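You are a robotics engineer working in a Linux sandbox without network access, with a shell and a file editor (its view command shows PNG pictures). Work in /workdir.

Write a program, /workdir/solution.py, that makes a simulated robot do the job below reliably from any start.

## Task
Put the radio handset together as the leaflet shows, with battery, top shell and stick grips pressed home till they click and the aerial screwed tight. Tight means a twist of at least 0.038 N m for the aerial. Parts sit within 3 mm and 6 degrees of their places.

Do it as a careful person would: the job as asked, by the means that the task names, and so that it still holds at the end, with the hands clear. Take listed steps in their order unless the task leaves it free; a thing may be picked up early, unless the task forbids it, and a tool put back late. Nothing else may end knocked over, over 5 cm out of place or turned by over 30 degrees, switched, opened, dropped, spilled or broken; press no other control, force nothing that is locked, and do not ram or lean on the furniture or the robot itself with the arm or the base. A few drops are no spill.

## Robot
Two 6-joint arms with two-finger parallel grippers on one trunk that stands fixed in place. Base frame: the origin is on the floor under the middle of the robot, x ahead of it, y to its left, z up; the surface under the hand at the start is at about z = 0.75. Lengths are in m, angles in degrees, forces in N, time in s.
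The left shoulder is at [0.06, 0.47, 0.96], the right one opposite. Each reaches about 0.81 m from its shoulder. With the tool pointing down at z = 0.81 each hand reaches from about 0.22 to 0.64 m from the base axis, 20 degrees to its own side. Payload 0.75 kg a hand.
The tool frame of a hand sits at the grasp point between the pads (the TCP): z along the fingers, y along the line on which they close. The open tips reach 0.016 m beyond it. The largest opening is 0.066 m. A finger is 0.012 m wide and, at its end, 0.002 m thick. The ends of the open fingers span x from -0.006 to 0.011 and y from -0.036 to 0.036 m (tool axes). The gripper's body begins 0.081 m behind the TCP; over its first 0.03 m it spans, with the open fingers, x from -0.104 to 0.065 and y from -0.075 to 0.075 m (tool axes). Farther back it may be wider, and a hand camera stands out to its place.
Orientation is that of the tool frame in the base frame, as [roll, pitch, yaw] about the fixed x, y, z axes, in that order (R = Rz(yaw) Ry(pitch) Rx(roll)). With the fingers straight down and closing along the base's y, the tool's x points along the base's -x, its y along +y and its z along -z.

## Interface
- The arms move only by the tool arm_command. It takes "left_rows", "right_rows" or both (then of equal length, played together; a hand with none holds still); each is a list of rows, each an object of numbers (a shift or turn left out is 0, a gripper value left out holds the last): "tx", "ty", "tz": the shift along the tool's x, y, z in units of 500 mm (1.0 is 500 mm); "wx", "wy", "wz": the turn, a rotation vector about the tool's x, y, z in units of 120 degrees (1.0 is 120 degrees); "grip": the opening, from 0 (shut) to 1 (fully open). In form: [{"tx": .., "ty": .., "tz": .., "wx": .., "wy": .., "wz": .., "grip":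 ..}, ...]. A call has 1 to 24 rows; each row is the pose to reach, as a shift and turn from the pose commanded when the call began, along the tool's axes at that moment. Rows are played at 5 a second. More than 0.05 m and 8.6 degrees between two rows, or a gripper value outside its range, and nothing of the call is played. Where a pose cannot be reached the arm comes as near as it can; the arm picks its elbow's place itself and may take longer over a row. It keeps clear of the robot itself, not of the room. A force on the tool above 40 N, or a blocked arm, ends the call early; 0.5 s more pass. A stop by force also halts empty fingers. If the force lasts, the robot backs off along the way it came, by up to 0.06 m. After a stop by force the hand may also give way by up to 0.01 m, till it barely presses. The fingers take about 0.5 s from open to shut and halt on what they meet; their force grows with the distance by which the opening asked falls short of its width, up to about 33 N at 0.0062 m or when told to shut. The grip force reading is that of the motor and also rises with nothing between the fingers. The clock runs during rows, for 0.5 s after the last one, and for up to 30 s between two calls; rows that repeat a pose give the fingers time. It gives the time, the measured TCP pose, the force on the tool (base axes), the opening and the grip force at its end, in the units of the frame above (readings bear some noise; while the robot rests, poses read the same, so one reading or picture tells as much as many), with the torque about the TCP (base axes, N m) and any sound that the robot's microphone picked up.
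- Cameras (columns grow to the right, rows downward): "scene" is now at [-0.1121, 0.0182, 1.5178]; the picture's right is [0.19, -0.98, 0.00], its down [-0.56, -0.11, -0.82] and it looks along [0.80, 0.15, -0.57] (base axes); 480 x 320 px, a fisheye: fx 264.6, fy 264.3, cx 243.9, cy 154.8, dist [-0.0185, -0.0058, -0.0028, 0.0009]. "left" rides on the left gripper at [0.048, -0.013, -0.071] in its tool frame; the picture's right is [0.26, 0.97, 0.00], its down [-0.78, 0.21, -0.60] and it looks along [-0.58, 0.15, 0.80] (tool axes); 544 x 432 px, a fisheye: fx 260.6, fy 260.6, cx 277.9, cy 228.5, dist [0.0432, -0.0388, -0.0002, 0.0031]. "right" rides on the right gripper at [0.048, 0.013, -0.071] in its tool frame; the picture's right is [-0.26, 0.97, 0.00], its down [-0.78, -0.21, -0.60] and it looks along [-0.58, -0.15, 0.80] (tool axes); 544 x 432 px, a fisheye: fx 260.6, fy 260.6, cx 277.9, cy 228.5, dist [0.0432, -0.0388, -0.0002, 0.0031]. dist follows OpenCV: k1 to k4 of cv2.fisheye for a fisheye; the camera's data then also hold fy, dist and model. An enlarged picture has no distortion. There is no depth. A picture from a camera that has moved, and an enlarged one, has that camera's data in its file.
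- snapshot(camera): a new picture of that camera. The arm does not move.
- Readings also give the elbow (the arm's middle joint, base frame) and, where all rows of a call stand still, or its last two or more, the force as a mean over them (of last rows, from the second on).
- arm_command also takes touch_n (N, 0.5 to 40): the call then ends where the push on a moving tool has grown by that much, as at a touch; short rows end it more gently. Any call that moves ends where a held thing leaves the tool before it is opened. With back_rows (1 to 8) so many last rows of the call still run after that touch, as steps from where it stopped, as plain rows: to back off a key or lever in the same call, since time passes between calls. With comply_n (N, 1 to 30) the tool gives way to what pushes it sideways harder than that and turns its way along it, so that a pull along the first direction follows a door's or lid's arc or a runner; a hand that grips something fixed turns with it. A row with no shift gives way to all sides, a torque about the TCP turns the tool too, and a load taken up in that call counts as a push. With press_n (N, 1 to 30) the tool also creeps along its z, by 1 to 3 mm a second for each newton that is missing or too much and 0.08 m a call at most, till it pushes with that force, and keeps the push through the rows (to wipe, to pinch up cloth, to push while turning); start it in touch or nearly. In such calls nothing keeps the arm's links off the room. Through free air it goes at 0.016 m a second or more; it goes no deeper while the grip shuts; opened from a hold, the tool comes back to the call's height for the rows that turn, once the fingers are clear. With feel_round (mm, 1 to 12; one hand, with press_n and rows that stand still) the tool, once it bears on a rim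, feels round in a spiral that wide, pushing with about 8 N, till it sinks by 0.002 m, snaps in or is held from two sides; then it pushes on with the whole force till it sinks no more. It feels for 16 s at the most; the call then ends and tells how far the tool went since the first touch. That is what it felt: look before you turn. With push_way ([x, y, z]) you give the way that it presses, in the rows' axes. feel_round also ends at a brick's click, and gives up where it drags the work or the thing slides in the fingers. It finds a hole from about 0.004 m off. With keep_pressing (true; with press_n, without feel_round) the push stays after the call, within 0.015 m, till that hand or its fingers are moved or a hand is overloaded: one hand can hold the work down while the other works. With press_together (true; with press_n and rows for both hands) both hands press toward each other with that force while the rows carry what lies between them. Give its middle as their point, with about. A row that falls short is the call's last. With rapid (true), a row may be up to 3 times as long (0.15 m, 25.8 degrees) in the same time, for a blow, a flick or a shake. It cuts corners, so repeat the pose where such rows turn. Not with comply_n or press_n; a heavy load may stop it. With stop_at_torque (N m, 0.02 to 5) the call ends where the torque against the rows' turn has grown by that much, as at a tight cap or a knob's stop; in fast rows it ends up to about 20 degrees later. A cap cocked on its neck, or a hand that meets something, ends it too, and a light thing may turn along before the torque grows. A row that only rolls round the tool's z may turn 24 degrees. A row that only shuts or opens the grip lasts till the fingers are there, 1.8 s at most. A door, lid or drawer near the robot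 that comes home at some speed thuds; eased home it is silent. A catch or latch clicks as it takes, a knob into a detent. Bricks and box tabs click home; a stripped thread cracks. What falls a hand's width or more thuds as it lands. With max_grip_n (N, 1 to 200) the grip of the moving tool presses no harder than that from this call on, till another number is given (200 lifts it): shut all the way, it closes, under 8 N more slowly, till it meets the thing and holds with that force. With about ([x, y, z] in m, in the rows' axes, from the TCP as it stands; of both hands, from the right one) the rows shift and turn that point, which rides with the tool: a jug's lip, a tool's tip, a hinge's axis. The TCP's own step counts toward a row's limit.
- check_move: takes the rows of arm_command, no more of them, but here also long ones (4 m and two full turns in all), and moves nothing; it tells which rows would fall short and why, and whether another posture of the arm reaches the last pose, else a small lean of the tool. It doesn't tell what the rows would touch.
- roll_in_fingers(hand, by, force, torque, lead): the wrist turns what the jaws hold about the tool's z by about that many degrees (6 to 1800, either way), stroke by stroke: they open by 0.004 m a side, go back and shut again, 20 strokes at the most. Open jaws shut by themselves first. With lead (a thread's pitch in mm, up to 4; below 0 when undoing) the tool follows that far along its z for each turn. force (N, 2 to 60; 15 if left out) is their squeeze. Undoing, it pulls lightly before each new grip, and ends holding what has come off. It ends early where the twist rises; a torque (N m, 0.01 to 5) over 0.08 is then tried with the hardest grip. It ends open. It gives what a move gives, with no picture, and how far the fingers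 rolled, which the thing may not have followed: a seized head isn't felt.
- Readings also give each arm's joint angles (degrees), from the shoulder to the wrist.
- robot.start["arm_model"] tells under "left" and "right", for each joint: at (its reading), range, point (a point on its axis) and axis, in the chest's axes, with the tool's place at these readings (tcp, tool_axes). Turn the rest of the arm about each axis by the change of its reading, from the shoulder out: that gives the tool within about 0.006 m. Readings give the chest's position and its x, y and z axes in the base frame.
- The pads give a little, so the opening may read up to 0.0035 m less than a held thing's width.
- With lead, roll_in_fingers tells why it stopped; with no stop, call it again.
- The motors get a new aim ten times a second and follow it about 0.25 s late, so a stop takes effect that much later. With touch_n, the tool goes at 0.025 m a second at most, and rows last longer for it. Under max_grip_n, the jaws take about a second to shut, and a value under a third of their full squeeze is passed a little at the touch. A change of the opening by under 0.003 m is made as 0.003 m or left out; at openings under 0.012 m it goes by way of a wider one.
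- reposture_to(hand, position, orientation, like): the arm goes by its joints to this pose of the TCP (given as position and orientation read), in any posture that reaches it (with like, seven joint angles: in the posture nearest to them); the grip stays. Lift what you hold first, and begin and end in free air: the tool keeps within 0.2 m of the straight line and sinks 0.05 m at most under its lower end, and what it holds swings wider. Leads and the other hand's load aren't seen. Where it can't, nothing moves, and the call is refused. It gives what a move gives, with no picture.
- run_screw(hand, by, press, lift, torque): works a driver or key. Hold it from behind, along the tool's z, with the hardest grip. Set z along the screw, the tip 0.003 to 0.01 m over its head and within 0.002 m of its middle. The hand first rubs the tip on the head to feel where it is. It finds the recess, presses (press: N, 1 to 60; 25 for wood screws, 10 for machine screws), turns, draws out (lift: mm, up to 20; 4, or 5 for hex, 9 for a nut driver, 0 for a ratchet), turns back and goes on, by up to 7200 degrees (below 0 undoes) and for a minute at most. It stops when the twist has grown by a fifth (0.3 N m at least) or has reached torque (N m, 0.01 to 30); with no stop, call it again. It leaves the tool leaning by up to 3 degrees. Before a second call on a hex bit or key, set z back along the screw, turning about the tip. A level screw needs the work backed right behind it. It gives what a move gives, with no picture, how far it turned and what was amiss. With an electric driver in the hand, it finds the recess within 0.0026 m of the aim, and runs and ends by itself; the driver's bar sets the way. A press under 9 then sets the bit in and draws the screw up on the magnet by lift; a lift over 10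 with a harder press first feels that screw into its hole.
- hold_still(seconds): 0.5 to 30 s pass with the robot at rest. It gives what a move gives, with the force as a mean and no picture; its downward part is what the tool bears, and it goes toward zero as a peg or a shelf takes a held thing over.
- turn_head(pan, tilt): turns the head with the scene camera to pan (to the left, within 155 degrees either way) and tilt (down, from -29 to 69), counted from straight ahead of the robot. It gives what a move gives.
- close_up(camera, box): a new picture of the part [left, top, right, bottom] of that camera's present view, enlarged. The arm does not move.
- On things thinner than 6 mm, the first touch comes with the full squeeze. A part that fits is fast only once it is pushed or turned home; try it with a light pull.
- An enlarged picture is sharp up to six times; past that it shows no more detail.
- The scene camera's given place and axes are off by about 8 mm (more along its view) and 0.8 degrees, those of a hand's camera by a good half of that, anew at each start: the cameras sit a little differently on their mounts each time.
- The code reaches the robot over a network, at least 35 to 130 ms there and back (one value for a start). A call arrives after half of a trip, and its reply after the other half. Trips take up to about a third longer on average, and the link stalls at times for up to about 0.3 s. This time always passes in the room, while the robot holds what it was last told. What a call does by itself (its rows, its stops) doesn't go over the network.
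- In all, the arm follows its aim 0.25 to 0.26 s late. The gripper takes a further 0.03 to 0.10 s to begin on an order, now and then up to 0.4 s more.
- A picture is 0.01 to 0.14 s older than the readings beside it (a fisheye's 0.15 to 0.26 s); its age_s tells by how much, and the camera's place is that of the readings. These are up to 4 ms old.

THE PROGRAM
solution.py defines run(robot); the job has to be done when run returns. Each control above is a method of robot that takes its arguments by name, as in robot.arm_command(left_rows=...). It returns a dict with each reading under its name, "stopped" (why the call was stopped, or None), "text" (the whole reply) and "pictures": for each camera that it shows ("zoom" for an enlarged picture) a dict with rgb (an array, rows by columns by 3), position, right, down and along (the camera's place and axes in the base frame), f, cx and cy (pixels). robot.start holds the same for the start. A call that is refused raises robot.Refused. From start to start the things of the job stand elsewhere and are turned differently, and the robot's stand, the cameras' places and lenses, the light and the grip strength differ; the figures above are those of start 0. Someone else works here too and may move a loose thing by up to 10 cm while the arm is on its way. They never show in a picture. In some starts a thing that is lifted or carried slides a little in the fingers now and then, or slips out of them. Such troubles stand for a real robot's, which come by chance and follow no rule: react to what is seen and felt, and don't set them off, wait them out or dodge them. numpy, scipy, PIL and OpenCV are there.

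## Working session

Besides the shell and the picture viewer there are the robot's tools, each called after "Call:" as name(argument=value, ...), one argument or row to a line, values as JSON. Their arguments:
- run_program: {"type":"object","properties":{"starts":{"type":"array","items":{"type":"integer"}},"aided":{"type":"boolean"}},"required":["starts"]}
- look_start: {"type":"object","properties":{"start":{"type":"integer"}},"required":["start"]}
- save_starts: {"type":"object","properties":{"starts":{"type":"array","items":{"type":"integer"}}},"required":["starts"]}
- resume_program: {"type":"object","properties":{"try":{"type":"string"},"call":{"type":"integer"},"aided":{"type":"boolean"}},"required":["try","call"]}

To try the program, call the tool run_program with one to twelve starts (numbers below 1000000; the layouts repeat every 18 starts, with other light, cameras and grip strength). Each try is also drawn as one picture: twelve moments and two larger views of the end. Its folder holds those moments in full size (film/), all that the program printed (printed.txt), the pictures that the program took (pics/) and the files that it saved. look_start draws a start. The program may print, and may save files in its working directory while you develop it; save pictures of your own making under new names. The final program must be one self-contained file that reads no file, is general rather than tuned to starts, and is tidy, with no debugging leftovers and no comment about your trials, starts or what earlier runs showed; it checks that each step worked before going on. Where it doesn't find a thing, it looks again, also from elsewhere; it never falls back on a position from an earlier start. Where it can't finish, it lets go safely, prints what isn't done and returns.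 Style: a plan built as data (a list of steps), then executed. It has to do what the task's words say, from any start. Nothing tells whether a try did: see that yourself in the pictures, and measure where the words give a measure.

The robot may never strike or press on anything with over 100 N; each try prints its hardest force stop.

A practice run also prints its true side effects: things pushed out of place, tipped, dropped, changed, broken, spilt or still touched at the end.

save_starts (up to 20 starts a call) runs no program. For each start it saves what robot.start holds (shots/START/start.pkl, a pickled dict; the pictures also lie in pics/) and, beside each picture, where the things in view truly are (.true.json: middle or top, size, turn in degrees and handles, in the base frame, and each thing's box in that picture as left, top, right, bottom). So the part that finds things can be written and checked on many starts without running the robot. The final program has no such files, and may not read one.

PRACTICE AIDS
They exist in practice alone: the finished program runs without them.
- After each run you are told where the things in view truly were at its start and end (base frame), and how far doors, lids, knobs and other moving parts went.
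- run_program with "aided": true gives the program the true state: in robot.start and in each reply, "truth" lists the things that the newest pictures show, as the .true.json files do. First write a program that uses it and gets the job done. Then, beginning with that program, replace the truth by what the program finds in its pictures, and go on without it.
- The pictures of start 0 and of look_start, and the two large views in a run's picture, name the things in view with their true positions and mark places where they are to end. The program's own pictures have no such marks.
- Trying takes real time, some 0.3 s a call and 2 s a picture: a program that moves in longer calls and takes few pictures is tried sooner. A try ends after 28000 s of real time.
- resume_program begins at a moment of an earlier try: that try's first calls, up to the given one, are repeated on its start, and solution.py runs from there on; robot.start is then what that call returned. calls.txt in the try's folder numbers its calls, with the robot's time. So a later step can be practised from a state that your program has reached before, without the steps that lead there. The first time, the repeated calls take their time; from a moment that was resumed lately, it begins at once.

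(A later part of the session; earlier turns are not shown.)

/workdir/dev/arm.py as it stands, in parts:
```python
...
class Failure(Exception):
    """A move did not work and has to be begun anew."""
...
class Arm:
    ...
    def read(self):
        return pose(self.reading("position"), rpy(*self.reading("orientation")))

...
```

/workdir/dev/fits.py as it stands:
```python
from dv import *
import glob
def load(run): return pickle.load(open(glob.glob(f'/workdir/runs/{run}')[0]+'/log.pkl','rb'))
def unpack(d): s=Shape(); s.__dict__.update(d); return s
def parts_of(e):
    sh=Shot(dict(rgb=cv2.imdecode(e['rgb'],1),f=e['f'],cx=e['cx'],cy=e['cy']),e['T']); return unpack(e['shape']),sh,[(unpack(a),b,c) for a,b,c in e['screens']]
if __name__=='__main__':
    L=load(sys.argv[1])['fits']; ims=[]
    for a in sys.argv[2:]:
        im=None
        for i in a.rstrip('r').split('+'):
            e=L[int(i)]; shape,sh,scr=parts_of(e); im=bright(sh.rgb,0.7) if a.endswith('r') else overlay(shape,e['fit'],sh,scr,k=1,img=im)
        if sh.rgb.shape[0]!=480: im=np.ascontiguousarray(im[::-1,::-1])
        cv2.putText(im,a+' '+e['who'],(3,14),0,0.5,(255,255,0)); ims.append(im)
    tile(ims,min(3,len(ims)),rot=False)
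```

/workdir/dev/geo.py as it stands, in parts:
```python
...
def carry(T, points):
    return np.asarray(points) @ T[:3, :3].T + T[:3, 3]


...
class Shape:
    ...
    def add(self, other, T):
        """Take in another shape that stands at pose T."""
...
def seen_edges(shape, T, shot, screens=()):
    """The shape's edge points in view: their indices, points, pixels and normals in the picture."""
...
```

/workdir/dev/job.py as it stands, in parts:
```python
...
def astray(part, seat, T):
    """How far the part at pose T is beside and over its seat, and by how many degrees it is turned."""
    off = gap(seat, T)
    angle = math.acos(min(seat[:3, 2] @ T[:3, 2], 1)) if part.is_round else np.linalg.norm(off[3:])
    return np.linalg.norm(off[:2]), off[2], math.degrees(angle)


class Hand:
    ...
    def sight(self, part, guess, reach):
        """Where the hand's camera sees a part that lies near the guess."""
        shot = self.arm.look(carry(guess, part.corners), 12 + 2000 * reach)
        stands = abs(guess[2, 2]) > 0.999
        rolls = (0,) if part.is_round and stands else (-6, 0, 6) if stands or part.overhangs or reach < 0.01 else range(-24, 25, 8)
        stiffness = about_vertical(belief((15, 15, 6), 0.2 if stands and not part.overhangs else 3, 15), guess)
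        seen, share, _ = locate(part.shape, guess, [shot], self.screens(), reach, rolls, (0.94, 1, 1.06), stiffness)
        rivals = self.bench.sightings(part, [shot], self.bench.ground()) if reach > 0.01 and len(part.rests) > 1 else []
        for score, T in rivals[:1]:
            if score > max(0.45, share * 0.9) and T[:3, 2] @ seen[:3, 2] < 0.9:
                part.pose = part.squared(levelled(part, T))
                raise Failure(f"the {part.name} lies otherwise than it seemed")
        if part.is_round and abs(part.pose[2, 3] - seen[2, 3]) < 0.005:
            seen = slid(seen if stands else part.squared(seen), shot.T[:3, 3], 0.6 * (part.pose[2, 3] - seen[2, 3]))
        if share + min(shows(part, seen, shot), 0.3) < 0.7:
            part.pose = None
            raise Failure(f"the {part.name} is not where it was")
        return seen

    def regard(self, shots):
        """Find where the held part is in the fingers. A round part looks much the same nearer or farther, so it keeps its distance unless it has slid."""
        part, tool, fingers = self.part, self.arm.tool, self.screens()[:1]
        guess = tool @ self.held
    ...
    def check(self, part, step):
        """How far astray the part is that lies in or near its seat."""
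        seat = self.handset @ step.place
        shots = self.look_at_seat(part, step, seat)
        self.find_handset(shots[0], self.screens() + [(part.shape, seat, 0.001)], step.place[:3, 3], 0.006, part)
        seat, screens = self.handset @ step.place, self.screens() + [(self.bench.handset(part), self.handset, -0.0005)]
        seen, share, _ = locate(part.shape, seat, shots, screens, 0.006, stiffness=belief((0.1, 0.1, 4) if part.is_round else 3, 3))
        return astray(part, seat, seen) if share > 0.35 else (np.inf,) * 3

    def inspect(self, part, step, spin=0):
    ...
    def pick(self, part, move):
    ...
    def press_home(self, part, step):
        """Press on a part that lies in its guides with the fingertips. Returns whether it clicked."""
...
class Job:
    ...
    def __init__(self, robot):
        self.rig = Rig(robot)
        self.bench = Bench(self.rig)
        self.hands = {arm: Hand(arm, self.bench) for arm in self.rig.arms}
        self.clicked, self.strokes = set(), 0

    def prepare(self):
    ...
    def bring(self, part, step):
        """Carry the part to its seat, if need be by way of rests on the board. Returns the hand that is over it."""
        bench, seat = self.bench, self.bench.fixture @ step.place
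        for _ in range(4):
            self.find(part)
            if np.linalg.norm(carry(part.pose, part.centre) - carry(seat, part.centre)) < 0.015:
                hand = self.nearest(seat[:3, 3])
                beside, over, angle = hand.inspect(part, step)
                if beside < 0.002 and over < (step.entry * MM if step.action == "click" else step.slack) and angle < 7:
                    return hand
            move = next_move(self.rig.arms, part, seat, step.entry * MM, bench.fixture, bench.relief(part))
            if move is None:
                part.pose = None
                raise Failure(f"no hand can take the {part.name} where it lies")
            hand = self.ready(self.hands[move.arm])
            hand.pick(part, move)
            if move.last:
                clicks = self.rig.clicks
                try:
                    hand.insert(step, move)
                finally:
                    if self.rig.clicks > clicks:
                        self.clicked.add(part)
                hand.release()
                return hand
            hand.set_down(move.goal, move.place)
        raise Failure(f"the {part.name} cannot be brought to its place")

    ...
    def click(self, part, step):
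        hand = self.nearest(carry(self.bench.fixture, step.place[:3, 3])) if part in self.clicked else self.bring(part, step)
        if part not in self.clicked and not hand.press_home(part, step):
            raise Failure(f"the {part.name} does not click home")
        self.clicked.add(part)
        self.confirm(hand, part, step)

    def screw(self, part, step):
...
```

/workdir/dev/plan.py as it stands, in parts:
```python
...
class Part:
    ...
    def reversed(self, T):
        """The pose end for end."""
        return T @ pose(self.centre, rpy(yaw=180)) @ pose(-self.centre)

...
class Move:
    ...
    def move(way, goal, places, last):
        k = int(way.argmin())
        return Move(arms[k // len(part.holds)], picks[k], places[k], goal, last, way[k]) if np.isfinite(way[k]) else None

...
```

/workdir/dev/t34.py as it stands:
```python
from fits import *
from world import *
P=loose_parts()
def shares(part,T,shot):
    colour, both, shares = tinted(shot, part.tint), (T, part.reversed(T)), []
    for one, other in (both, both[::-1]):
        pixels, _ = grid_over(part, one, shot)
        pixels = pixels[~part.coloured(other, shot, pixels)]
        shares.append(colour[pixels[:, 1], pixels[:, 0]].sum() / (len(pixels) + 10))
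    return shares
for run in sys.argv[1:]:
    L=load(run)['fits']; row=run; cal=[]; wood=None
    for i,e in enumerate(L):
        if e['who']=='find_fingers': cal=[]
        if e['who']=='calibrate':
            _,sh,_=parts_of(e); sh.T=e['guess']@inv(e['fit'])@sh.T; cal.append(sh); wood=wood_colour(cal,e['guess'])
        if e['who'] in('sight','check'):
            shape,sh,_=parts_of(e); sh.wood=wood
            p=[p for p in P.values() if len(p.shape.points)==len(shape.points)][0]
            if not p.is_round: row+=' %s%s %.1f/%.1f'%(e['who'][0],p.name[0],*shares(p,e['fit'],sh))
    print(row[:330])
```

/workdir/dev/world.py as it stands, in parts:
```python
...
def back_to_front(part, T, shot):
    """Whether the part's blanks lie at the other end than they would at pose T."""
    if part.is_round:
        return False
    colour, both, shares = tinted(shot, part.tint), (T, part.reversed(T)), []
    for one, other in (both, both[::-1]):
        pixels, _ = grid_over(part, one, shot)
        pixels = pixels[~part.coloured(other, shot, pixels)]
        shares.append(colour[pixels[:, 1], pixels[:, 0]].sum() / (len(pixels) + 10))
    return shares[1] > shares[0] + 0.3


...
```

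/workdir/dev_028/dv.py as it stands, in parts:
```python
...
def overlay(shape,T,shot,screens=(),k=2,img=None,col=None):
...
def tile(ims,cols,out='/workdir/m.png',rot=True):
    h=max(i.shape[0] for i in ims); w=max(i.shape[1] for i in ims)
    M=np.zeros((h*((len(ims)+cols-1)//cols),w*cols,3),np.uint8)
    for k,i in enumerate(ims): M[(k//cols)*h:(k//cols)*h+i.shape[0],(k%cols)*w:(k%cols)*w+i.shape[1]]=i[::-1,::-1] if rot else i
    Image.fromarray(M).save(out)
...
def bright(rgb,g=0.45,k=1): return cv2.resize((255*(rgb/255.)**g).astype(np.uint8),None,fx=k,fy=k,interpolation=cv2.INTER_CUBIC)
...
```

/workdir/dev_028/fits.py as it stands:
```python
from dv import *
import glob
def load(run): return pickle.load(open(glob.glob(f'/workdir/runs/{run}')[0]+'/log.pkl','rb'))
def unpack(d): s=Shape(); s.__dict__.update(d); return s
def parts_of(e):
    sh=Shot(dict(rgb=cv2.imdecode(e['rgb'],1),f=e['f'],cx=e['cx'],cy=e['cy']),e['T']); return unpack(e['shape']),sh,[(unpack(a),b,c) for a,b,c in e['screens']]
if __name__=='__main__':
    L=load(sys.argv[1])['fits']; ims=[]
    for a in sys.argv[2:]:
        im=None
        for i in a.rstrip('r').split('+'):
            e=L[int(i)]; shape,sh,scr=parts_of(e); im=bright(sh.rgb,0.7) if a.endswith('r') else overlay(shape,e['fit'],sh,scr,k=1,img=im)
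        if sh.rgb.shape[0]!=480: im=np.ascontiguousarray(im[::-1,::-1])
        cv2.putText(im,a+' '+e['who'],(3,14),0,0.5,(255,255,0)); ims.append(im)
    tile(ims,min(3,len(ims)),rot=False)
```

```bash
cd /workdir/dev; sed -i "s/p=\[p for p in P.values() if len(p.shape.points)==len(shape.points)\]\[0\]/p=([p for p in P.values() if len(p.shape.points)==len(shape.points)]+[P['aerial']])[0]/" t34.py; cd ../runs; R=$(ls -d 028_* 029_* 035_* | tr '\n' ' '); cd ../dev; python3 t34.py $R
```

```text
028_start0 sb 0.7/0.0 sb 0.7/0.0 cb 0.7/0.0 sc 0.5/0.0 sc 0.8/0.0 cc 0.5/0.0 st 0.7/0.0 st 0.6/0.0 st 0.8/0.0 st 0.8/0.0 st 0.8/0.0 st 0.8/0.0 ct 0.8/0.0
028_start1 sb 0.2/0.0 sb 0.2/0.0 cb 0.8/0.0 sc 0.1/0.0 sc 0.1/0.0 cc 0.4/0.0
029_start18 sb 0.7/0.0 sb 0.7/0.0 cb 0.8/0.0 sc 0.5/0.0 sc 0.5/0.0 cc 0.5/0.0 st 0.5/0.0 st 0.4/0.0 ct 0.7/0.0
029_start19 sb 0.8/0.0 sb 0.8/0.0 sb 0.6/0.0 sb 0.7/0.0 cb 0.8/0.0 sc 0.1/0.0 sc 0.1/0.0 cc 0.3/0.0 st 0.8/0.0 st 0.8/0.0 ct 0.8/0.0 ct 0.7/0.0
029_start21 sb 0.8/0.0 sb 0.3/0.0 cb 0.8/0.0 sc 0.3/0.0 sc 0.2/0.0 cc 0.4/0.0 st 0.3/0.0 st 0.6/0.0 st 0.5/0.0 st 0.5/0.0 ct 0.2/0.0
029_start29 sb 0.7/0.0 sb 0.7/0.0 cb 0.7/0.0 sc 0.3/0.0 sc 0.2/0.0 cc 0.4/0.0 st 0.7/0.0 st 0.6/0.0 st 0.8/0.0 st 0.8/0.0 ct 0.8/0.0
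035_start203 sb 0.6/0.0 sb 0.2/0.0 cb 0.1/0.0 sc 0.5/0.0 sc 0.5/0.0 cc 0.1/0.0 st 0.2/0.6 st 0.6/0.0 st 0.6/0.0 ct 0.5/0.0
035_start204 sb 0.0/0.0 sb 0.8/0.0 sb 0.8/0.0 cb 0.8/0.0 sc 0.2/0.0 sc 0.1/0.0 cc 0.1/0.0 st 0.4/0.0 st 0.5/0.0 ct 0.3/0.0
035_start206 sb 0.2/0.7 sb 0.0/0.6 cb 0.2/0.4 cb 0.1/0.4 cb 0.2/0.4 cb 0.1/0.4 cb 0.2/0.4 cb 0.1/0.3 cb 0.2/0.4 cb 0.1/0.4 cb 0.2/0.4 cb 0.1/0.4 cb 0.2/0.3 cb 0.0/0.4 cb 0.2/0.3 cb 0.1/0.3 cb 0.2/0.4
035_start208 sb 0.8/0.0 sb 0.7/0.0 cb 0.8/0.0 sc 0.6/0.0 sc 0.6/0.0 cc 0.4/0.0 st 0.8/0.0 st 0.8/0.0 ct 0.5/0.0
```

```bash
cd /workdir/dev; python3 - <<'E'
s=open('world.py').read()
s=s.replace("    return shares[1] > shares[0] + 0.3\n","    return shares[1] > shares[0] + 0.12\n")
open('world.py','w').write(s)
s=open('job.py').read()
s=s.replace('''            raise Failure(f"the {part.name} is not where it was")
        return seen
''','''            raise Failure(f"the {part.name} is not where it was")
        if back_to_front(part, seen, shot):
            part.pose = part.reversed(seen)
            raise Failure(f"the {part.name} lies the other way round")
        return seen
''')
s=s.replace('''        return astray(part, seat, seen) if share > 0.35 else (np.inf,) * 3
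''','''        return astray(part, seat, seen) if share > 0.35 and not back_to_front(part, seen, shots[0]) else (np.inf,) * 3
''')
s=s.replace('''        self.clicked, self.strokes = set(), 0
''','''        self.clicked, self.presses, self.strokes = set(), 0, 0
''')
s=s.replace('''            if np.linalg.norm(carry(part.pose, part.centre) - carry(seat, part.centre)) < 0.015:
''','''            if np.linalg.norm(carry(part.pose, part.centre) - carry(seat, part.centre)) < 0.015 and self.presses < 2:
''')
s=s.replace('''            hand.pick(part, move)
            if move.last:
''','''            hand.pick(part, move)
            self.presses = 0
            if move.last:
''')
s=s.replace('''        if part not in self.clicked and not hand.press_home(part, step):
            raise Failure(f"the {part.name} does not click home")
        self.clicked.add(part)
''','''        if part not in self.clicked and not hand.press_home(part, step):
            self.presses += 1
            raise Failure(f"the {part.name} does not click home")
        self.clicked.add(part)
''')
s=s.replace('''        """Carry the part to its seat, if need be by way of rests on the board. Returns the hand that is over it."""
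''','''        """Carry the part to its seat, if need be by way of rests on the board. Returns the hand that is over it.
        A part that lies there already is left, unless it has withstood two presses."""
''')
open('job.py','w').write(s)
E
./b dbg.py; ./sl 035 | cut -c1-150; ./l 035 12 'FAILURE|TEXT|>> (pr|set|put|drop|scan|insp)' | grep -v "does not click" | head -60
```

```text
## /workdir/runs/035_start203
 <140:0.82> <141:0.85>
 586.2 bead [ 0.6 -70. 144. ] off [ -0.9 -1.1 -20.1] lean 0  | <142:0.72> <143:0.79>
 595.0 bead [ 0.4 -69.7 143.9] off [-0.9 2. 0.5] g5.6 s120 w5.6 <144:0.78> <145:0.77>
 609.5 bead [ -0.2 -70.3 143.3] off [-1.4 0.7 1.1] g5.3 s119 w5.0 <146:0.73> <147:0.83>
 622.4 bead [ 0.1 -70. 143.1] off [-0.4 0.3 0.9] g5.3 s119 w5.6 <148:0.78> <149:0.80>
 633.8 bead [ -0.1 -70.3 143. ] off [-1. 1.4 -0.6] g5.6 s119 w5.6 <150:0.77> <151:0.80>
 646.7 bead [ 0.2 -70.5 142.3] off [-1.3 0.9 -1.8] g5.3 s119 w5.3 <152:0.76> <153:0.78>
 659.9 bead [ 0.3 -70.5 141.8] off [-0.6 1.5 -2.5] g5.6 s119 w5.6 <154:0.77> <155:0.78>
 674.1 bead [ 0.1 -70.1 141.2] off [-0.1 -0.2 -0.3] g5.6 s59 w5.6 <156:0.78> <157:0.79>
 683.0 bead [ 0.2 -70. 141. ] off [-0.1 0.8 0.8] g5.3 s59 w5.6 <158:0.76> <159:0.72>
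 693.0 bead [ 0.1 -70. 141.3] off [-0.6 -0.1 1.6] g5.3 s59 w5.6 <160:0.81> <161:0.78>
 702.0 bead [ -0.1 -70.1 141.3] off [-0.2 -0.6 2.1] g5.3 s59 w5.6
 715.3 CHECK 0.1 1.5 0.7 handset 0.60
## /workdir/runs/035_start204
 <158:0.72> <159:0.94>
 641.4 bead [ -0.7 -70.6 143.4] off [ -1.4 -0.9 -22.8] lean 2  | <160:0.57> <161:0.81>
 650.1 bead [ -0.7 -70.1 144.1] off [-1.1 -0. 0.7] g5.3 s120 w5.3 <162:0.65> <163:0.87>
 665.2 bead [ -0.8 -70.2 143.6] off [-0.6 -1. -0. ] g5.3 s120 w5.3 <164:0.63> <165:0.89>
 678.3 bead [ -0.3 -69.6 142.9] off [ 0.3 0.4 -1.7] g5.6 s119 w5.6 <166:0.63> <167:0.78>
 690.9 bead [ -1. -70. 143.2] off [-0.5 0.3 -2.6] g5.3 s119 w5.3 <168:0.61> <169:0.86>
 711.5 bead [ -0.6 -70.6 141.7] off [ 0.3 -0.4 -0.6] g5.3 s119 w5.6 <170:0.65> <171:0.86>
 723.3 bead [ -0.7 -69.8 141.5] off [-0.8 -0.1 -0.4] g5.3 s120 w5.3 <172:0.86> <173:0.74>
 739.6 bead [ -0.8 -70.2 141. ] off [-1. -0.9 -1.4] g5.3 s60 w5.3 <174:0.74> <175:0.68>
 753.4 bead [ -0.7 -69.4 140.8] off [-0.5 0.2 -3.2] g5.6 s60 w5.3 <176:0.73> <177:0.66>
 764.0 bead [ -1.3 -69.4 141.2] off [-1.2 0. 0.7] g5.6 s59 w5.3 <178:0.81> <179:0.64>
 774.1 bead [ -0.8 -70. 141. ] off [ 0. -1.2 0.1] g5.6 s60 w5.3
 785.3 CHECK 0.1 0.9 1.0 handset 0.69
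## /workdir/runs/035_start206

## /workdir/runs/035_start208
 <144:0.68> <145:0.73>
 584.8 bead [ -1.5 -71.2 146.1] off [ -0.4 -1.9 -18. ] lean 2  | <146:0.70> <147:0.74>
 593.5 bead [ -1.1 -70.6 145.7] off [-0.8 -0.9 -1. ] g5.5 s119 w5.5 <148:0.68> <149:0.73>
 610.0 bead [ -1.2 -70.9 145.3] off [ 1.1 1.4 -1. ] g5.3 s119 w5.3 <150:0.67> <151:0.78>
 627.3 bead [ -0.9 -70.8 145. ] off [ 0.2 -0.1 -0.7] g5.5 s119 w5.5 <152:0.63> <153:0.80>
 639.4 bead [ -0.9 -70.7 144.5] off [ 0.4 -0.4 -1.5] g5.3 s120 w5.3 <154:0.67> <155:0.78>
 652.0 bead [ -0.5 -70.3 144.1] off [ 0.6 0.2 -1.5] g5.3 s120 w5.5 <156:0.67> <157:0.79>
 664.6 bead [ -0.4 -70.2 144. ] off [ 0.8 0.2 -1.6] g5.5 s120 w5.5 <158:0.69> <159:0.61>
 677.1 bead [ -1. -70.4 142.9] off [-0.2 -0. -2.8] g5.5 s60 w5.5 <160:0.76> <161:0.62>
 689.6 bead [ -1. -70.4 142.8] off [0.2 0.9 1. ] g5.5 s59 w5.5 <162:0.75> <163:0.52>
 701.0 bead [ -1.3 -70.8 142.8] off [0.6 0.2 2.6] g5.5 s59 w5.5 <164:0.73> <165:0.60>
 714.2 bead [ -1.3 -70.7 143.4] off [0.6 0.3 0.4] g5.5 s59 w5.5
 723.9 CHECK 0.1 1.9 0.8 handset 0.58
 730.6 CHECK 0.1 0.3 0.6 handset 0.71
## /workdir/runs/035_start203
 275.7   FAILURE the top shell is not where it was @ sight pick new
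## /workdir/runs/035_start204
  77.6   FAILURE the battery is not where it was @ sight pick new
## /workdir/runs/035_start206
 115.1  >> press_home right
 146.8  >> inspect right
 153.7  >> press_home right
 188.1  >> inspect right
 195.0  >> press_home right
 227.3  >> inspect right
 234.2  >> press_home right
 259.0   TEXT arm_command stopped in row 3 (right hand): the force on the tool passed its limit at 40 N (the readings are from aft
## /workdir/runs/035_start208
 174.7   FAILURE the lamp button is not where it was @ sight pick new
 352.8   FAILURE the first stick grip is not where it was @ sight pick new
 562.0  >> inspect right
 723.9  >> inspect right
```

Call:
run_program(
  starts=[215,224,217,218,220,223,225,228],
)

```text
start 215: the program ran to its end; ended at 860 s after 465 calls; force stops 0; side effects: none; picture: runs/036_start215/film.png
truly, at the start (base frame, m): circuit board middle [0.4, 0.22, 0.786], turned -90.0 degrees; lamp button middle [0.304, -0.112, 0.773], turned -52.0 degrees; block battery middle [0.257, 0.04, 0.773], turned -95.0 degrees; top shell middle [0.413, -0.143, 0.771], turned -56.0 degrees; stick grip middle [0.278, -0.007, 0.773], turned -177.0 degrees; stick grip middle [0.373, -0.252, 0.759], turned -137.0 degrees; aerial middle [0.325, -0.172, 0.822], turned -90.0 degrees; lower shell middle [0.365, 0.05, 0.781], turned -90.0 degrees; handset job board middle [0.355, 0.05, 0.761], turned -90.0 degrees; plush flower middle [0.592, -0.149, 0.768]; artificial plant middle [0.583, -0.016, 0.781], turned -129.0 degrees; striped plush pig middle [0.684, -0.151, 0.776]
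truly, at the end (base frame, m): circuit board middle [0.365, 0.029, 0.789], turned -90.0 degrees; lamp button middle [0.365, 0.029, 0.788], turned 34.0 degrees; block battery middle [0.365, 0.099, 0.776], turned -90.0 degrees; top shell middle [0.365, 0.05, 0.785], turned -91.0 degrees; stick grip middle [0.365, 0.052, 0.805], turned -171.0 degrees; stick grip middle [0.365, 0.006, 0.805], turned 117.0 degrees; aerial middle [0.365, -0.019, 0.851], turned -84.0 degrees
truly, parts that move: drive stick turns from 0 (shut) to 25 (open) degrees: -0 at the start, -0 to -0 on the way, -0 at the end; front wheels turns from 0 (shut) to 360 (open) degrees: 0 at the start, 0 to 0 on the way, 0 at the end; rear wheels turns from 0 (shut) to 360 (open) degrees: 0 at the start, 0 to 0 on the way, 0 at the end
click battery: the arm was stopped on its way
The handset is put together.

start 224: the program ran to its end; ended at 799 s after 431 calls; force stops 0; side effects: none; picture: runs/036_start224/film.png
truly, at the start (base frame, m): circuit board middle [0.4, 0.12, 0.786], turned -90.0 degrees; lamp button middle [0.446, 0.043, 0.773], turned -18.0 degrees; block battery middle [0.266, -0.08, 0.773], turned 76.0 degrees; top shell middle [0.43, -0.239, 0.771], turned 69.0 degrees; stick grip middle [0.25, 0.003, 0.773], turned -144.0 degrees; stick grip middle [0.288, -0.34, 0.759], turned -45.0 degrees; aerial middle [0.325, -0.272, 0.822], turned -90.0 degrees; lower shell middle [0.365, -0.05, 0.781], turned -90.0 degrees; handset job board middle [0.355, -0.05, 0.761], turned -90.0 degrees; artificial plant middle [0.583, -0.116, 0.781], turned -129.0 degrees; plush flower middle [0.592, -0.249, 0.768]; radio handset leaflet middle [0.61, 0.341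, 0.883], turned -86.0 degrees; striped plush pig middle [0.684, -0.251, 0.776]; drive stick middle [0.712, -0.304, 0.787], turned to -0.0 degrees (shut 0.0, open 25.0)
truly, at the end (base frame, m): circuit board middle [0.365, -0.071, 0.789], turned -90.0 degrees; lamp button middle [0.365, -0.071, 0.788], turned -48.0 degrees; block battery middle [0.365, -0.001, 0.776], turned -90.0 degrees; top shell middle [0.365, -0.05, 0.785], turned -90.0 degrees; stick grip middle [0.365, -0.048, 0.805], turned -142.0 degrees; stick grip middle [0.365, -0.094, 0.805], turned 75.0 degrees; aerial middle [0.365, -0.119, 0.851], turned -91.0 degrees
truly, parts that move: drive stick turns from 0 (shut) to 25 (open) degrees: -0 at the start, -0 to -0 on the way, -0 at the end; light button slides from 0 (shut) to 3 (open) mm: -0 at the start, -0 to -0 on the way, -0 at the end; front wheels turns from 0 (shut) to 360 (open) degrees: 0 at the start, 0 to 0 on the way, 0 at the end
click top shell: the arm was stopped on its way
click first stick grip: the first stick grip is not where it was
The handset is put together.

start 217: the program ran to its end; ended at 830 s after 424 calls; force stops 0; side effects: none; picture: runs/036_start217/film.png
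truly, at the start (base frame, m): circuit board middle [0.4, 0.17, 0.786], turned -90.0 degrees; block battery middle [0.305, 0.21, 0.773], turned 31.0 degrees; top shell middle [0.407, -0.226, 0.771], turned -75.0 degrees; stick grip middle [0.245, 0.173, 0.773], turned -68.0 degrees; stick grip middle [0.269, -0.134, 0.773], turned -164.0 degrees; aerial middle [0.325, -0.222, 0.822], turned -90.0 degrees; lower shell middle [0.365, 0.0, 0.781], turned -90.0 degrees; handset job board middle [0.355, 0.0, 0.761], turned -90.0 degrees; artificial plant middle [0.583, -0.066, 0.781], turned -129.0 degrees; plush flower middle [0.592, -0.199, 0.768]; radio handset leaflet middle [0.612, 0.369, 0.883], turned -91.0 degrees; striped plush pig middle [0.684, -0.201, 0.776]
truly, at the end (base frame, m): circuit board middle [0.365, -0.021, 0.789], turned -91.0 degrees; lamp button middle [0.365, -0.02, 0.788], turned -170.0 degrees; block battery middle [0.365, 0.049, 0.776], turned -90.0 degrees; top shell middle [0.365, 0.0, 0.785], turned -90.0 degrees; stick grip middle [0.365, -0.044, 0.805], turned 22.0 degrees; stick grip middle [0.365, 0.002, 0.805], turned -91.0 degrees; aerial middle [0.365, -0.069, 0.851], turned -86.0 degrees
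truly, parts that move: drive stick turns from 0 (shut) to 25 (open) degrees: -0 at the start, -0 to -0 on the way, -0 at the end; front wheels turns from 0 (shut) to 360 (open) degrees: 0 at the start, 0 to 0 on the way, 0 at the end
The handset is put together.

start 218: the program ran to its end; ended at 818 s after 449 calls; force stops 0; side effects: none; picture: runs/036_start218/film.png
truly, at the start (base frame, m): circuit board middle [0.4, 0.17, 0.786], turned -90.0 degrees; lamp button middle [0.417, 0.019, 0.773], turned -4.0 degrees; block battery middle [0.438, 0.092, 0.773], turned -86.0 degrees; top shell middle [0.478, -0.252, 0.767], turned 93.0 degrees; stick grip middle [0.414, -0.056, 0.773], turned 177.0 degrees; stick grip middle [0.449, -0.055, 0.773], turned -173.0 degrees; aerial middle [0.325, -0.222, 0.822], turned -90.0 degrees; lower shell middle [0.365, 0.0, 0.781], turned -90.0 degrees; handset job board middle [0.355, 0.0, 0.761], turned -90.0 degrees; artificial plant middle [0.583, -0.066, 0.781], turned -129.0 degrees; radio handset leaflet middle [0.602, 0.387, 0.883], turned -91.0 degrees
truly, at the end (base frame, m): circuit board middle [0.365, -0.021, 0.789], turned -90.0 degrees; lamp button middle [0.365, -0.021, 0.788], turned -58.0 degrees; block battery middle [0.365, 0.049, 0.776], turned -91.0 degrees; top shell middle [0.365, 0.0, 0.785], turned -90.0 degrees; stick grip middle [0.365, -0.044, 0.805], turned -134.0 degrees; stick grip middle [0.365, 0.002, 0.805], turned -157.0 degrees; aerial middle [0.365, -0.069, 0.851], turned -71.0 degrees; radio handset leaflet middle [0.602, 0.387, 0.883], turned -91.0 degrees
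truly, parts that move: drive stick turns from 0 (shut) to 25 (open) degrees: -0 at the start, -0 to -0 on the way, -0 at the end; front wheels turns from 0 (shut) to 360 (open) degrees: 0 at the start, 0 to 0 on the way, 0 at the end; rear wheels turns from 0 (shut) to 360 (open) degrees: 0 at the start, 0 to 0 on the way, 0 at the end
lay lamp button: the lamp button is not where it was
click second stick grip: the second stick grip is not where it was
click second stick grip: the second stick grip is not where it was
click second stick grip: the second stick grip is not where it was
click second stick grip: the second stick grip is not where it was
click second stick grip: the second stick grip is not where it was
The handset is put together.

start 220: the program ran to its end; ended at 923 s after 505 calls; force stops 0; side effects: none; picture: runs/036_start220/film.png
truly, at the start (base frame, m): circuit board middle [0.4, 0.27, 0.786], turned -90.0 degrees; lamp button middle [0.269, 0.007, 0.773], turned 44.0 degrees; block battery middle [0.448, 0.054, 0.773], turned 97.0 degrees; top shell middle [0.367, -0.188, 0.765], turned 169.0 degrees; stick grip middle [0.476, 0.207, 0.773], turned -39.0 degrees; stick grip middle [0.349, 0.22, 0.773], turned -63.0 degrees; aerial middle [0.325, -0.122, 0.822], turned -90.0 degrees; lower shell middle [0.365, 0.1, 0.781], turned -90.0 degrees; handset job board middle [0.355, 0.1, 0.761], turned -90.0 degrees; radio handset leaflet middle [0.611, 0.491, 0.883], turned -85.0 degrees; artificial plant middle [0.583, 0.034, 0.781], turned -129.0 degrees; plush flower middle [0.592, -0.099, 0.768]
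truly, at the end (base frame, m): circuit board middle [0.365, 0.079, 0.789], turned -90.0 degrees; lamp button middle [0.365, 0.079, 0.788], turned 57.0 degrees; block battery middle [0.365, 0.149, 0.776], turned -90.0 degrees; top shell middle [0.365, 0.1, 0.785], turned -90.0 degrees; stick grip middle [0.365, 0.102, 0.805], turned -53.0 degrees; stick grip middle [0.365, 0.056, 0.805], turned -79.0 degrees; aerial middle [0.365, 0.031, 0.851], turned -98.0 degrees; radio handset leaflet middle [0.611, 0.491, 0.883], turned -85.0 degrees
truly, parts that move: drive stick turns from 0 (shut) to 25 (open) degrees: -0 at the start, -0 to -0 on the way, -0 at the end; rear wheels turns from 0 (shut) to 360 (open) degrees: 0 at the start, 0 to 0 on the way, 0 at the end; front wheels turns from 0 (shut) to 360 (open) degrees: 0 at the start, 0 to 0 on the way, 0 at the end
click battery: the battery is not where it was
lay lamp button: the lamp button is not where it was
click first stick grip: the first stick grip is not where it was
click first stick grip: the first stick grip is not where it was
click first stick grip: the first stick grip is not where it was
click first stick grip: the first stick grip is not where it was
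click first stick grip: the first stick grip is not where it was
click first stick grip: the first stick grip is not where it was
click first stick grip: the first stick grip is not where it was
click second stick grip: the second stick grip is not where it was
The handset is put together.

start 223: the program ran to its end; ended at 747 s after 411 calls; force stops 0; side effects: none; picture: runs/036_start223/film.png
truly, at the start (base frame, m): circuit board middle [0.4, 0.22, 0.786], turned -90.0 degrees; lamp button middle [0.271, -0.121, 0.773], turned -163.0 degrees; block battery middle [0.269, 0.162, 0.773], turned 122.0 degrees; top shell middle [0.399, -0.223, 0.769], turned -68.0 degrees; stick grip middle [0.449, 0.008, 0.773], turned 119.0 degrees; stick grip middle [0.266, -0.243, 0.759], turned -171.0 degrees; aerial middle [0.325, -0.172, 0.822], turned -90.0 degrees; lower shell middle [0.365, 0.05, 0.781], turned -90.0 degrees; handset job board middle [0.355, 0.05, 0.761], turned -90.0 degrees; artificial plant middle [0.583, -0.016, 0.781], turned -129.0 degrees; plush flower middle [0.592, -0.149, 0.768]; striped plush pig middle [0.684, -0.151, 0.776]
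truly, at the end (base frame, m): circuit board middle [0.365, 0.029, 0.789], turned -90.0 degrees; lamp button middle [0.365, 0.03, 0.788], turned -66.0 degrees; block battery middle [0.365, 0.099, 0.776], turned -90.0 degrees; top shell middle [0.365, 0.05, 0.785], turned -90.0 degrees; stick grip middle [0.365, 0.052, 0.805], turned 98.0 degrees; stick grip middle [0.365, 0.006, 0.805], turned -65.0 degrees; aerial middle [0.365, -0.019, 0.851], turned -69.0 degrees; radio handset leaflet middle [0.613, 0.433, 0.883], turned -88.0 degrees
truly, parts that move: drive stick turns from 0 (shut) to 25 (open) degrees: -0 at the start, -0 to -0 on the way, -0 at the end; front wheels turns from 0 (shut) to 360 (open) degrees: 0 at the start, 0 to 0 on the way, 0 at the end; rear wheels turns from 0 (shut) to 360 (open) degrees: 0 at the start, 0 to 0 on the way, 0 at the end; light button slides from 0 (shut) to 3 (open) mm: -0 at the start, -0 to -0 on the way, -0 at the end
click battery: the battery is not where it was
lay circuit board: the arm was stopped on its way
The handset is put together.

start 225: the program ran to its end; ended at 801 s after 406 calls; force stops 0; side effects: none; picture: runs/036_start225/film.png
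truly, at the start (base frame, m): circuit board middle [0.45, 0.22, 0.786], turned -90.0 degrees; lamp button middle [0.298, -0.086, 0.773], turned 119.0 degrees; block battery middle [0.5, 0.099, 0.773], turned -132.0 degrees; top shell middle [0.481, -0.224, 0.769], turned 139.0 degrees; stick grip middle [0.32, 0.122, 0.773], turned 120.0 degrees; stick grip middle [0.288, 0.062, 0.773], turned 90.0 degrees; aerial middle [0.375, -0.172, 0.822], turned -90.0 degrees; lower shell middle [0.415, 0.05, 0.781], turned -90.0 degrees; handset job board middle [0.405, 0.05, 0.761], turned -90.0 degrees; artificial plant middle [0.633, -0.016, 0.781], turned -129.0 degrees; plush flower middle [0.642, -0.149, 0.768]; radio handset leaflet middle [0.657, 0.428, 0.883], turned -90.0 degrees; striped plush pig middle [0.734, -0.151, 0.776]
truly, at the end (base frame, m): circuit board middle [0.45, 0.22, 0.786], turned -90.0 degrees; lamp button middle [0.298, -0.086, 0.773], turned 119.0 degrees; block battery middle [0.348, 0.25, 0.788], turned -179.0 degrees; top shell middle [0.481, -0.224, 0.769], turned 139.0 degrees; stick grip middle [0.32, 0.122, 0.773], turned 120.0 degrees; stick grip middle [0.288, 0.062, 0.773], turned 90.0 degrees; aerial middle [0.375, -0.172, 0.822], turned -90.0 degrees
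truly, parts that move: drive stick turns from 0 (shut) to 25 (open) degrees: -0 at the start, -0 to -0 on the way, -0 at the end; front wheels turns from 0 (shut) to 360 (open) degrees: 0 at the start, 0 to 0 on the way, 0 at the end
click battery: the battery is not to be found
click battery: the battery is not to be found
click battery: the battery is not to be found
click battery: the battery is not to be found
click battery: the battery is not to be found
click battery: the battery is not to be found
click battery: the battery is not to be found
click battery: the battery is not to be found
Not done: click battery, lay circuit board, lay lamp button, click top shell, click first stick grip, click second stick grip, lay aerial, screw aerial

start 228: the program ran to its end; ended at 1027 s after 626 calls; force stops 0; side effects: none; picture: runs/036_start228/film.png
truly, at the start (base frame, m): circuit board middle [0.45, 0.12, 0.786], turned -90.0 degrees; lamp button middle [0.309, -0.021, 0.773], turned 132.0 degrees; block battery middle [0.354, 0.141, 0.773], turned 14.0 degrees; top shell middle [0.47, -0.29, 0.771], turned -96.0 degrees; stick grip middle [0.305, 0.152, 0.773], turned 79.0 degrees; stick grip middle [0.394, -0.318, 0.759], turned 100.0 degrees; aerial middle [0.375, -0.272, 0.822], turned -90.0 degrees; lower shell middle [0.415, -0.05, 0.781], turned -90.0 degrees; handset job board middle [0.405, -0.05, 0.761], turned -90.0 degrees; radio handset leaflet middle [0.675, 0.318, 0.883], turned -90.0 degrees; artificial plant middle [0.633, -0.116, 0.781], turned -129.0 degrees; plush flower middle [0.642, -0.249, 0.768]; striped plush pig middle [0.734, -0.251, 0.776]
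truly, at the end (base frame, m): circuit board middle [0.42, -0.074, 0.794], turned -76.0 degrees; lamp button middle [0.481, -0.055, 0.773], turned 40.0 degrees; block battery middle [0.415, -0.001, 0.776], turned -90.0 degrees; top shell middle [0.321, -0.047, 0.775], turned 57.0 degrees; stick grip middle [0.305, 0.152, 0.773], turned 79.0 degrees; stick grip middle [0.394, -0.318, 0.759], turned 100.0 degrees; aerial middle [0.375, -0.272, 0.822], turned -90.0 degrees
truly, parts that move: drive stick turns from 0 (shut) to 25 (open) degrees: -0 at the start, -0 to -0 on the way, -0 at the end; light button slides from 0 (shut) to 3 (open) mm: -0 at the start, -0 to -0 on the way, -0 at the end; front wheels turns from 0 (shut) to 360 (open) degrees: 0 at the start, 0 to 0 on the way, 0 at the end; rear wheels turns from 0 (shut) to 360 (open) degrees: 0 at the start, 0 to 0 on the way, 0 at the end
lay lamp button: the lamp button is not where it was
lay lamp button: the lamp button is not where it was
lay lamp button: the lamp button is not where it was
lay lamp button: the lamp button is not where it was
click top shell: the top shell does not go into its place
click top shell: the top shell does not go into its place
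click top shell: the top shell is not to be found
click top shell: the top shell is not to be found
click top shell: the top shell is not to be found
click top shell: the top shell is not to be found
click top shell: the top shell is not to be found
click top shell: the top shell is not to be found
Not done: click top shell, click first stick grip, click second stick grip, lay aerial, screw aerial
```

```bash
cd /workdir/dev; for r in 215 224 223; do grep -B4 -A1 "arm was stopped" ../runs/036_start$r/log.txt | cut -c1-420 | head -8; echo; done; grep -v " J " ../runs/036_start225/log.txt | sed -n 3,50p | cut -c1-150
```

```text
  74.3     n [ 0.1  0.6 -0.3]
  75.5   grip 0.0 -> 25.2  33.2 N
  77.6   TEXT arm_command stopped in row 6 (left hand): the held thing left the tool; the commanded pose is now the measured one
  77.6       J l plan [ -0.6 -72.8 -20.6  -0.5  93.4   0.3] err [ 0.1  3.2 -1.7  1.4 -6.4 -0.6] b [ -0.7 -21.7  -9.3  -1.4  -1.6   0.6] f [ 4.4 12.6  9.5  3.4  2.2  4.9] 1
  77.6   FAILURE the arm was stopped on its way @ go pick new
  86.5       J l plan [ 1260.4 -1240.    677.1    -8.1   577.2  -393.2] err [ 32.4 -20.   -1.7 -23.2  -0.8  30.2] b [ -0.7 -21.7  -9.3  -1.4  -1.6   0.6] f [ 4.4 12.6  9.5  3.4  2.2  4.9] 0

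 326.3     n [1.  0.6 1.1]
 327.9   grip 0.0 -> 53.3  31.3 N
 330.3   TEXT arm_command stopped in row 8 (right hand): the held thing left the tool; the commanded pose is now the measured one
 330.3       J r plan [  0.2 -81.7 -17.2   0.1  98.9  -0.1] err [-0.  -4.5 -5.3  1.2  3.5 -0.1] b [ -0.7 -21.6 -11.   -1.1   0.    1.3] f [ 5.5 15.   6.4  2.   1.7  3.8] 1
 330.3   FAILURE the arm was stopped on its way @ go pick new
 342.6       J r plan [ -662.  -1150.2   514.8     4.6   640.6 -2600.7] err [-23.7 -34.3   2.8  17.8 -13.7 -17.9] b [ -0.7 -21.6 -11.   -1.1   0.    1.3] f [ 5.5 15.   6.4  2.   1.7  3.8] 0

 151.2       J l plan [ -0.6  45.6  19.7  -1.4 -58.    6.7] err [ 0.9 -1.7  0.6  3.   1.1 -5.4] b [  0.4 -18.6  -9.3  -0.   -3.5  -0.6] f [ 4.7 13.   6.7  2.6  2.9  3.1] 1
 152.4   grip 0.0 -> 18.4  29.2 N
 154.4   TEXT arm_command stopped in row 5 (left hand): the held thing left the tool; the commanded pose is now the measured one
 154.4       J l plan [ -0.1 -80.1 -25.8  -0.5 105.9   0.7] err [ 0.2  5.   1.1 -2.7 -8.3 -0.2] b [  0.4 -18.6  -9.3  -0.   -3.5  -0.6] f [ 4.7 13.   6.7  2.6  2.9  3.1] 1
 154.4   FAILURE the arm was stopped on its way @ go pick new
 162.9       J l plan [  791.7 -1076.8   442.5     0.6   659.6  -778.1] err [ 24.3 -38.1   2.  -14.5  -8.9  23.2] b [  0.4 -18.6  -9.3  -0.   -3.5  -0.6] f [ 4.7 13.   6.7  2.6  2.9  3.1] 0

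  11.4 ===== click battery cpu 5
  11.4  find battery False
  11.4  find circuit board (array([ 35.8, 170.4,   7.1]), array([ 0. , -0. ,  0.3]))
  11.4  find lamp button (array([-117.3, -136.3,    0.2]), array([0., 0., 0.]))
  11.4  find top shell (array([  66.2, -273.1,   -2.1]), array([  -6.4,    7.5, -131.4]))
  11.4  find first stick grip (array([-94.8,  72. ,   0.4]), array([ 0., -0.,  0.]))
  11.4  find second stick grip (array([-126.7,   12. ,    0.4]), array([-0., -0.,  0.]))
  11.4  find aerial (array([ -39.8, -222.5,    0. ]), array([ 0., -0.,  0.]))
  11.4  find battery False
  11.4  >> calibrate left
  55.0   fit 2 find_fingers 0.95 [ 5.7  1.6  3.4  0.  -0.1  0.6]
  55.0   fit 3 calibrate 0.71 [34.2  1.8 -0.2  3.7 -3.1 -2. ]
  61.0   fit 4 calibrate 0.66 [ 0.1 -1.2 -0.4 -0.4 -0.8 -0. ]
  69.7   fit 5 calibrate 0.66 [-0.3 -2.1  0.1 -0.2  0.5 -0. ]
  76.0   fit 6 calibrate 0.64 [-0.7 -0.6  0.5  0.8  0.6 -0. ]
  76.0  >> scan left
  80.7  find battery False
  80.7  >> scan left
  86.4  find battery False
  93.4  >> calibrate right
  98.7   fit 7 find_fingers 0.96 [ 2.9 -1.8 -4.2 -0.   0.2 -0.3]
  98.7   fit 8 calibrate 0.71 [ 17.6 -12.8  -4.   -0.6   2.1  -3.3]
 105.2   fit 9 calibrate 0.67 [ 1.3  1.1  1.1 -0.2  0.1 -0.1]
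 114.0   fit 10 calibrate 0.73 [ 0.1  0.4  0.6  0.5 -0.   0.1]
 120.4   fit 11 calibrate 0.70 [ 0.3  0.6 -0.4 -0.2  0.1  0. ]
 120.4  >> scan right
 126.0  find battery False
 126.0  >> scan right
 129.6  find battery (array([88.4, 48.9, 17.5]), array([-180. ,    0. ,  138.4]))
 140.5  MOVE left False 23.5 lean 0 0
 147.3   fit 12 sight 0.73 [ 2.9 -1.8  0.3 -0.  -0.1 -0.4]
 150.6   fit 13 sight 0.80 [-0.3  0.2 -0.4 -0.  -0.1  0. ]
 154.4     n [ 0.1 -0.8  1.5]
 155.9     n [ 1.2 -1.3  1.9]
 157.5     n [-0.4  0.4 -0.8]
 159.0   grip 0.0 -> 25.2  30.6 N
 161.5  >> set_down left
 170.3     lower 6.8 short 0.2
 181.1  MOVE left False 17.1 lean 45 45
 192.4   fit 15 sight 0.71 [ 2.2 -0.4  2.2 -0.1 -0.2  0.1]
 195.7   fit 16 sight 0.77 [ 0.2 -0.   0.3 -0.   0.1 -0.2]
 199.6     n [-0.6  0.7  0.4]
 200.8   grip 0.0 -> 25.2  31.1 N
 203.3  >> set_down left
 215.4     lower 5.5 short 0.9
 227.7  find battery False
 227.7  find battery False
 227.7  >> scan left
```

```bash
cd /workdir/dev; for r in 218 220 228; do echo "## $r"; grep -E "sight|FAIL|MOVE|=====| find " ../runs/036_start$r/log.txt | grep -B3 -A1 "not where" | cut -c1-140 | head -42; done
```

```text
## 218
 175.1 ===== lay lamp button cpu 49
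 185.3  MOVE left True 0.2 lean 5 5
 192.3   fit 39 sight 0.33 [ 1.1  1.  -0.9 -0.1 -0.1 11.3]
 192.3   FAILURE the lamp button is not where it was @ sight pick new
 201.7  find lamp button (array([52. , 18.7,  0.1]), array([-0.,  0., -0.]))
--
 428.5  MOVE right True 0.0 lean 0 0
 435.6   fit 99 sight 0.66 [-1.9 -1.  -0.  -0.1 -0.1 -6.8]
 438.7   fit 100 sight 0.35 [ 0.   0.2 -0.7 -0.  -0.1  7.8]
 438.7   FAILURE the second stick grip is not where it was @ sight pick new
 447.8  find second stick grip (array([ 48.9, -56.5,   0.1]), array([-0.,  0.,  0.]))
 447.8  MOVE right True 0.0 lean 0 0
 456.3   fit 101 sight 0.41 [ 0.   0.1 -2.  -0.  -0.  -1.5]
 459.1   fit 102 sight 0.33 [-1.6 -1.3  0.7 -0.  -0.   3.7]
 459.1   FAILURE the second stick grip is not where it was @ sight pick new
 468.2  find second stick grip (array([ 48.9, -56.5,   0.1]), array([-0.,  0., -0.]))
 468.2  MOVE right True 0.0 lean 0 0
 476.8   fit 103 sight 0.65 [-0.6 -0.1 -0.4 -0.1 -0.1 -9.1]
 480.0   fit 104 sight 0.35 [-0.7 -1.3 -0.4 -0.1 -0.  -9.2]
 480.0   FAILURE the second stick grip is not where it was @ sight pick new
 489.3  find second stick grip (array([ 49. , -56.5,   0.1]), array([-0.,  0., -0.]))
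 489.3  MOVE right True 0.0 lean 0 0
 497.7   fit 105 sight 0.48 [-1.  -0.8 -1.  -0.1 -0.   2. ]
 500.7   fit 106 sight 0.16 [ -0.9   0.6   1.6  -0.    0.  -13.7]
 500.7   FAILURE the second stick grip is not where it was @ sight pick new
 509.6  find second stick grip (array([ 49. , -56.5,   0.1]), array([-0.,  0.,  0.]))
 509.6  MOVE right True 0.0 lean 0 0
 518.8   fit 107 sight 0.56 [-0.8 -0.8 -1.5 -0.1 -0.  -3.3]
 521.7   fit 108 sight 0.31 [-0.3  0.1  0.4 -0.  -0.1  1.8]
 521.7   FAILURE the second stick grip is not where it was @ sight pick new
 530.8  find second stick grip (array([ 48.9, -56.5,   0.1]), array([-0.,  0.,  0.]))
## 220
  11.1  find aerial (array([ -40. , -222.7,    0. ]), array([ 0., -0., -0.]))
  60.5  MOVE left True 0.2 lean 5 5
  69.8   fit 7 sight 0.22 [-16.2  13.9  -0.   -0.   -0.   -6.9]
  69.8   FAILURE the battery is not where it was @ sight pick new
  80.8  find battery (array([64.1, 42.7,  0.6]), array([  -0. ,    0. , -171.4]))
--
 202.2 ===== lay lamp button cpu 52
 209.9  MOVE left True 0.0 lean 0 0
 216.7   fit 40 sight 0.09 [-0.1  0.6 -0.7 -0.   0.  -7.6]
 216.7   FAILURE the lamp button is not where it was @ sight pick new
 226.2  find lamp button (array([-96.4, -93.4,   0. ]), array([-0.,  0.,  0.]))
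--
 446.8  MOVE left True 0.0 lean 0 0
 452.4   fit 90 sight 0.67 [-0.4  0.5  0.1 -0.  -0.   0. ]
 455.1   fit 91 sight 0.14 [ 0.3 -0.2 -1.5 -0.  -0.1 -8.3]
 455.1   FAILURE the first stick grip is not where it was @ sight pick new
 462.4  find first stick grip (array([111.7, 107.1,   0.3]), array([ 0., -0.,  0.]))
 462.4  MOVE left True 0.0 lean 0 0
 468.8   fit 92 sight 0.68 [-0.6  0.6 -0.  -0.   0.  -0. ]
 471.5   fit 93 sight 0.13 [ 0.5 -0.2 -1.  -0.  -0.   5.6]
 471.5   FAILURE the first stick grip is not where it was @ sight pick new
 478.8  find first stick grip (array([111.8, 107.1,   0.2]), array([ 0., -0.,  0.]))
 478.8  MOVE left True 0.0 lean 0 0
 485.6   fit 94 sight 0.69 [-0.4  0.6  0.3 -0.  -0.  -0. ]
 488.5   fit 95 sight 0.24 [ 0.  -0.1 -0.5 -0.  -0.1 -1. ]
 488.5   FAILURE the first stick grip is not where it was @ sight pick new
 495.8  find first stick grip (array([111.7, 107.1,   0.3]), array([ 0., -0.,  0.]))
 495.8  MOVE left True 0.0 lean 0 0
 502.6   fit 96 sight 0.67 [-0.7  0.8  0.3 -0.  -0.   0. ]
 505.5   fit 97 sight 0.19 [ 0.5 -0.3 -1.4 -0.  -0.1  8.8]
 505.5   FAILURE the first stick grip is not where it was @ sight pick new
 512.8  find first stick grip (array([111.8, 107.1,   0.3]), array([ 0., -0.,  0.]))
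 512.8  MOVE left True 0.0 lean 0 0
 519.5   fit 98 sight 0.69 [ 0.1  0.3  0.2 -0.  -0.  -0. ]
 522.4   fit 99 sight 0.19 [-0.5  0.2 -1.3 -0.  -0.1 -8.7]
 522.4   FAILURE the first stick grip is not where it was @ sight pick new
 529.7  find first stick grip (array([111.8, 107.1,   0.3]), array([ 0., -0.,  0.]))
 529.7  MOVE left True 0.0 lean 0 0
 536.5   fit 100 sight 0.67 [-0.2  0.8  0.2 -0.  -0.  -0. ]
 539.4   fit 101 sight 0.15 [ 0.3 -0.5 -1.8 -0.  -0.   6.3]
 539.4   FAILURE the first stick grip is not where it was @ sight pick new
 546.7  find first stick grip (array([111.7, 107.1,   0.3]), array([ 0., -0.,  0.]))
## 228
 194.0 ===== lay lamp button cpu 47
 232.1  MOVE right True 0.0 lean 0 0
 238.5   fit 46 sight 0.50 [ 0.5 -0.3 -0.1  0.1  0.   5.2]
 238.5   FAILURE the lamp button is not where it was @ sight pick new
 247.4  find lamp button (array([-106.4,   28.9,    0.3]), array([0., 0., 0.]))
 247.4  MOVE right True 0.0 lean 0 0
 255.5   fit 47 sight 0.42 [ 1.1  0.2 -0.1  0.   0.  -4.5]
 255.5   FAILURE the lamp button is not where it was @ sight pick new
 264.7  find lamp button (array([-106.4,   28.8,    0.2]), array([0., 0., 0.]))
 264.7  MOVE right True 0.0 lean 0 0
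 272.7   fit 48 sight 0.47 [ 0.8  0.1 -0.2  0.1  0.  -5.7]
 272.7   FAILURE the lamp button is not where it was @ sight pick new
 281.9  find lamp button (array([-106.4,   28.9,    0.3]), array([0., 0., 0.]))
 281.9  MOVE right True 0.0 lean 0 0
 290.1   fit 49 sight 0.47 [ 1.   0.1 -0.1  0.1  0.  -8.1]
 290.1   FAILURE the lamp button is not where it was @ sight pick new
 299.2  find lamp button (array([-106.4,   28.9,    0.3]), array([0., 0., 0.]))
```

```bash
cd /workdir/dev; cat > zf.py <<'E'
from fits import *
import os; SZ=int(os.environ.get("SZ",300)); COLS=int(os.environ.get("COLS",6)); PADS=int(os.environ.get("PADS",40))
ims=[]
for a in sys.argv[1:]:
    if 'start' in a: L=load(a)['fits']; continue
    im=None
    for i in a.rstrip('r').split('+'):
        e=L[int(i)]; shape,sh,scr=parts_of(e); im=bright(sh.rgb,0.7,2) if a.endswith('r') else overlay(shape,e['fit'],sh,scr,k=2,img=im)
    px=seen_edges(shape,e['fit'],sh,scr)[2]*2
    if not len(px): px=np.array([[0,0],im.shape[1::-1]])
    lo=np.maximum(px.min(0)-PADS,0).astype(int); hi=(px.max(0)+PADS).astype(int); im=im[lo[1]:hi[1],lo[0]:hi[0]]
    k=SZ/max(im.shape); im=cv2.resize(im,None,fx=k,fy=k,interpolation=cv2.INTER_CUBIC if k>1 else cv2.INTER_AREA)
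    if sh.rgb.shape[0]!=480: im=np.ascontiguousarray(im[::-1,::-1])
    cv2.putText(im,a+' '+e['who']+' %.2f'%e['share'],(3,14),0,0.5,(255,255,0)); ims.append(im)
tile(ims,min(COLS,len(ims)),rot=False)
E
PADS=90 python3 zf.py 036_start218 39 39r 99 99r 100 100r 036_start220 40 40r 90 90r 91 91r 036_start228 46 46r 47 47r 49 49r
```

```text
(no output)
```

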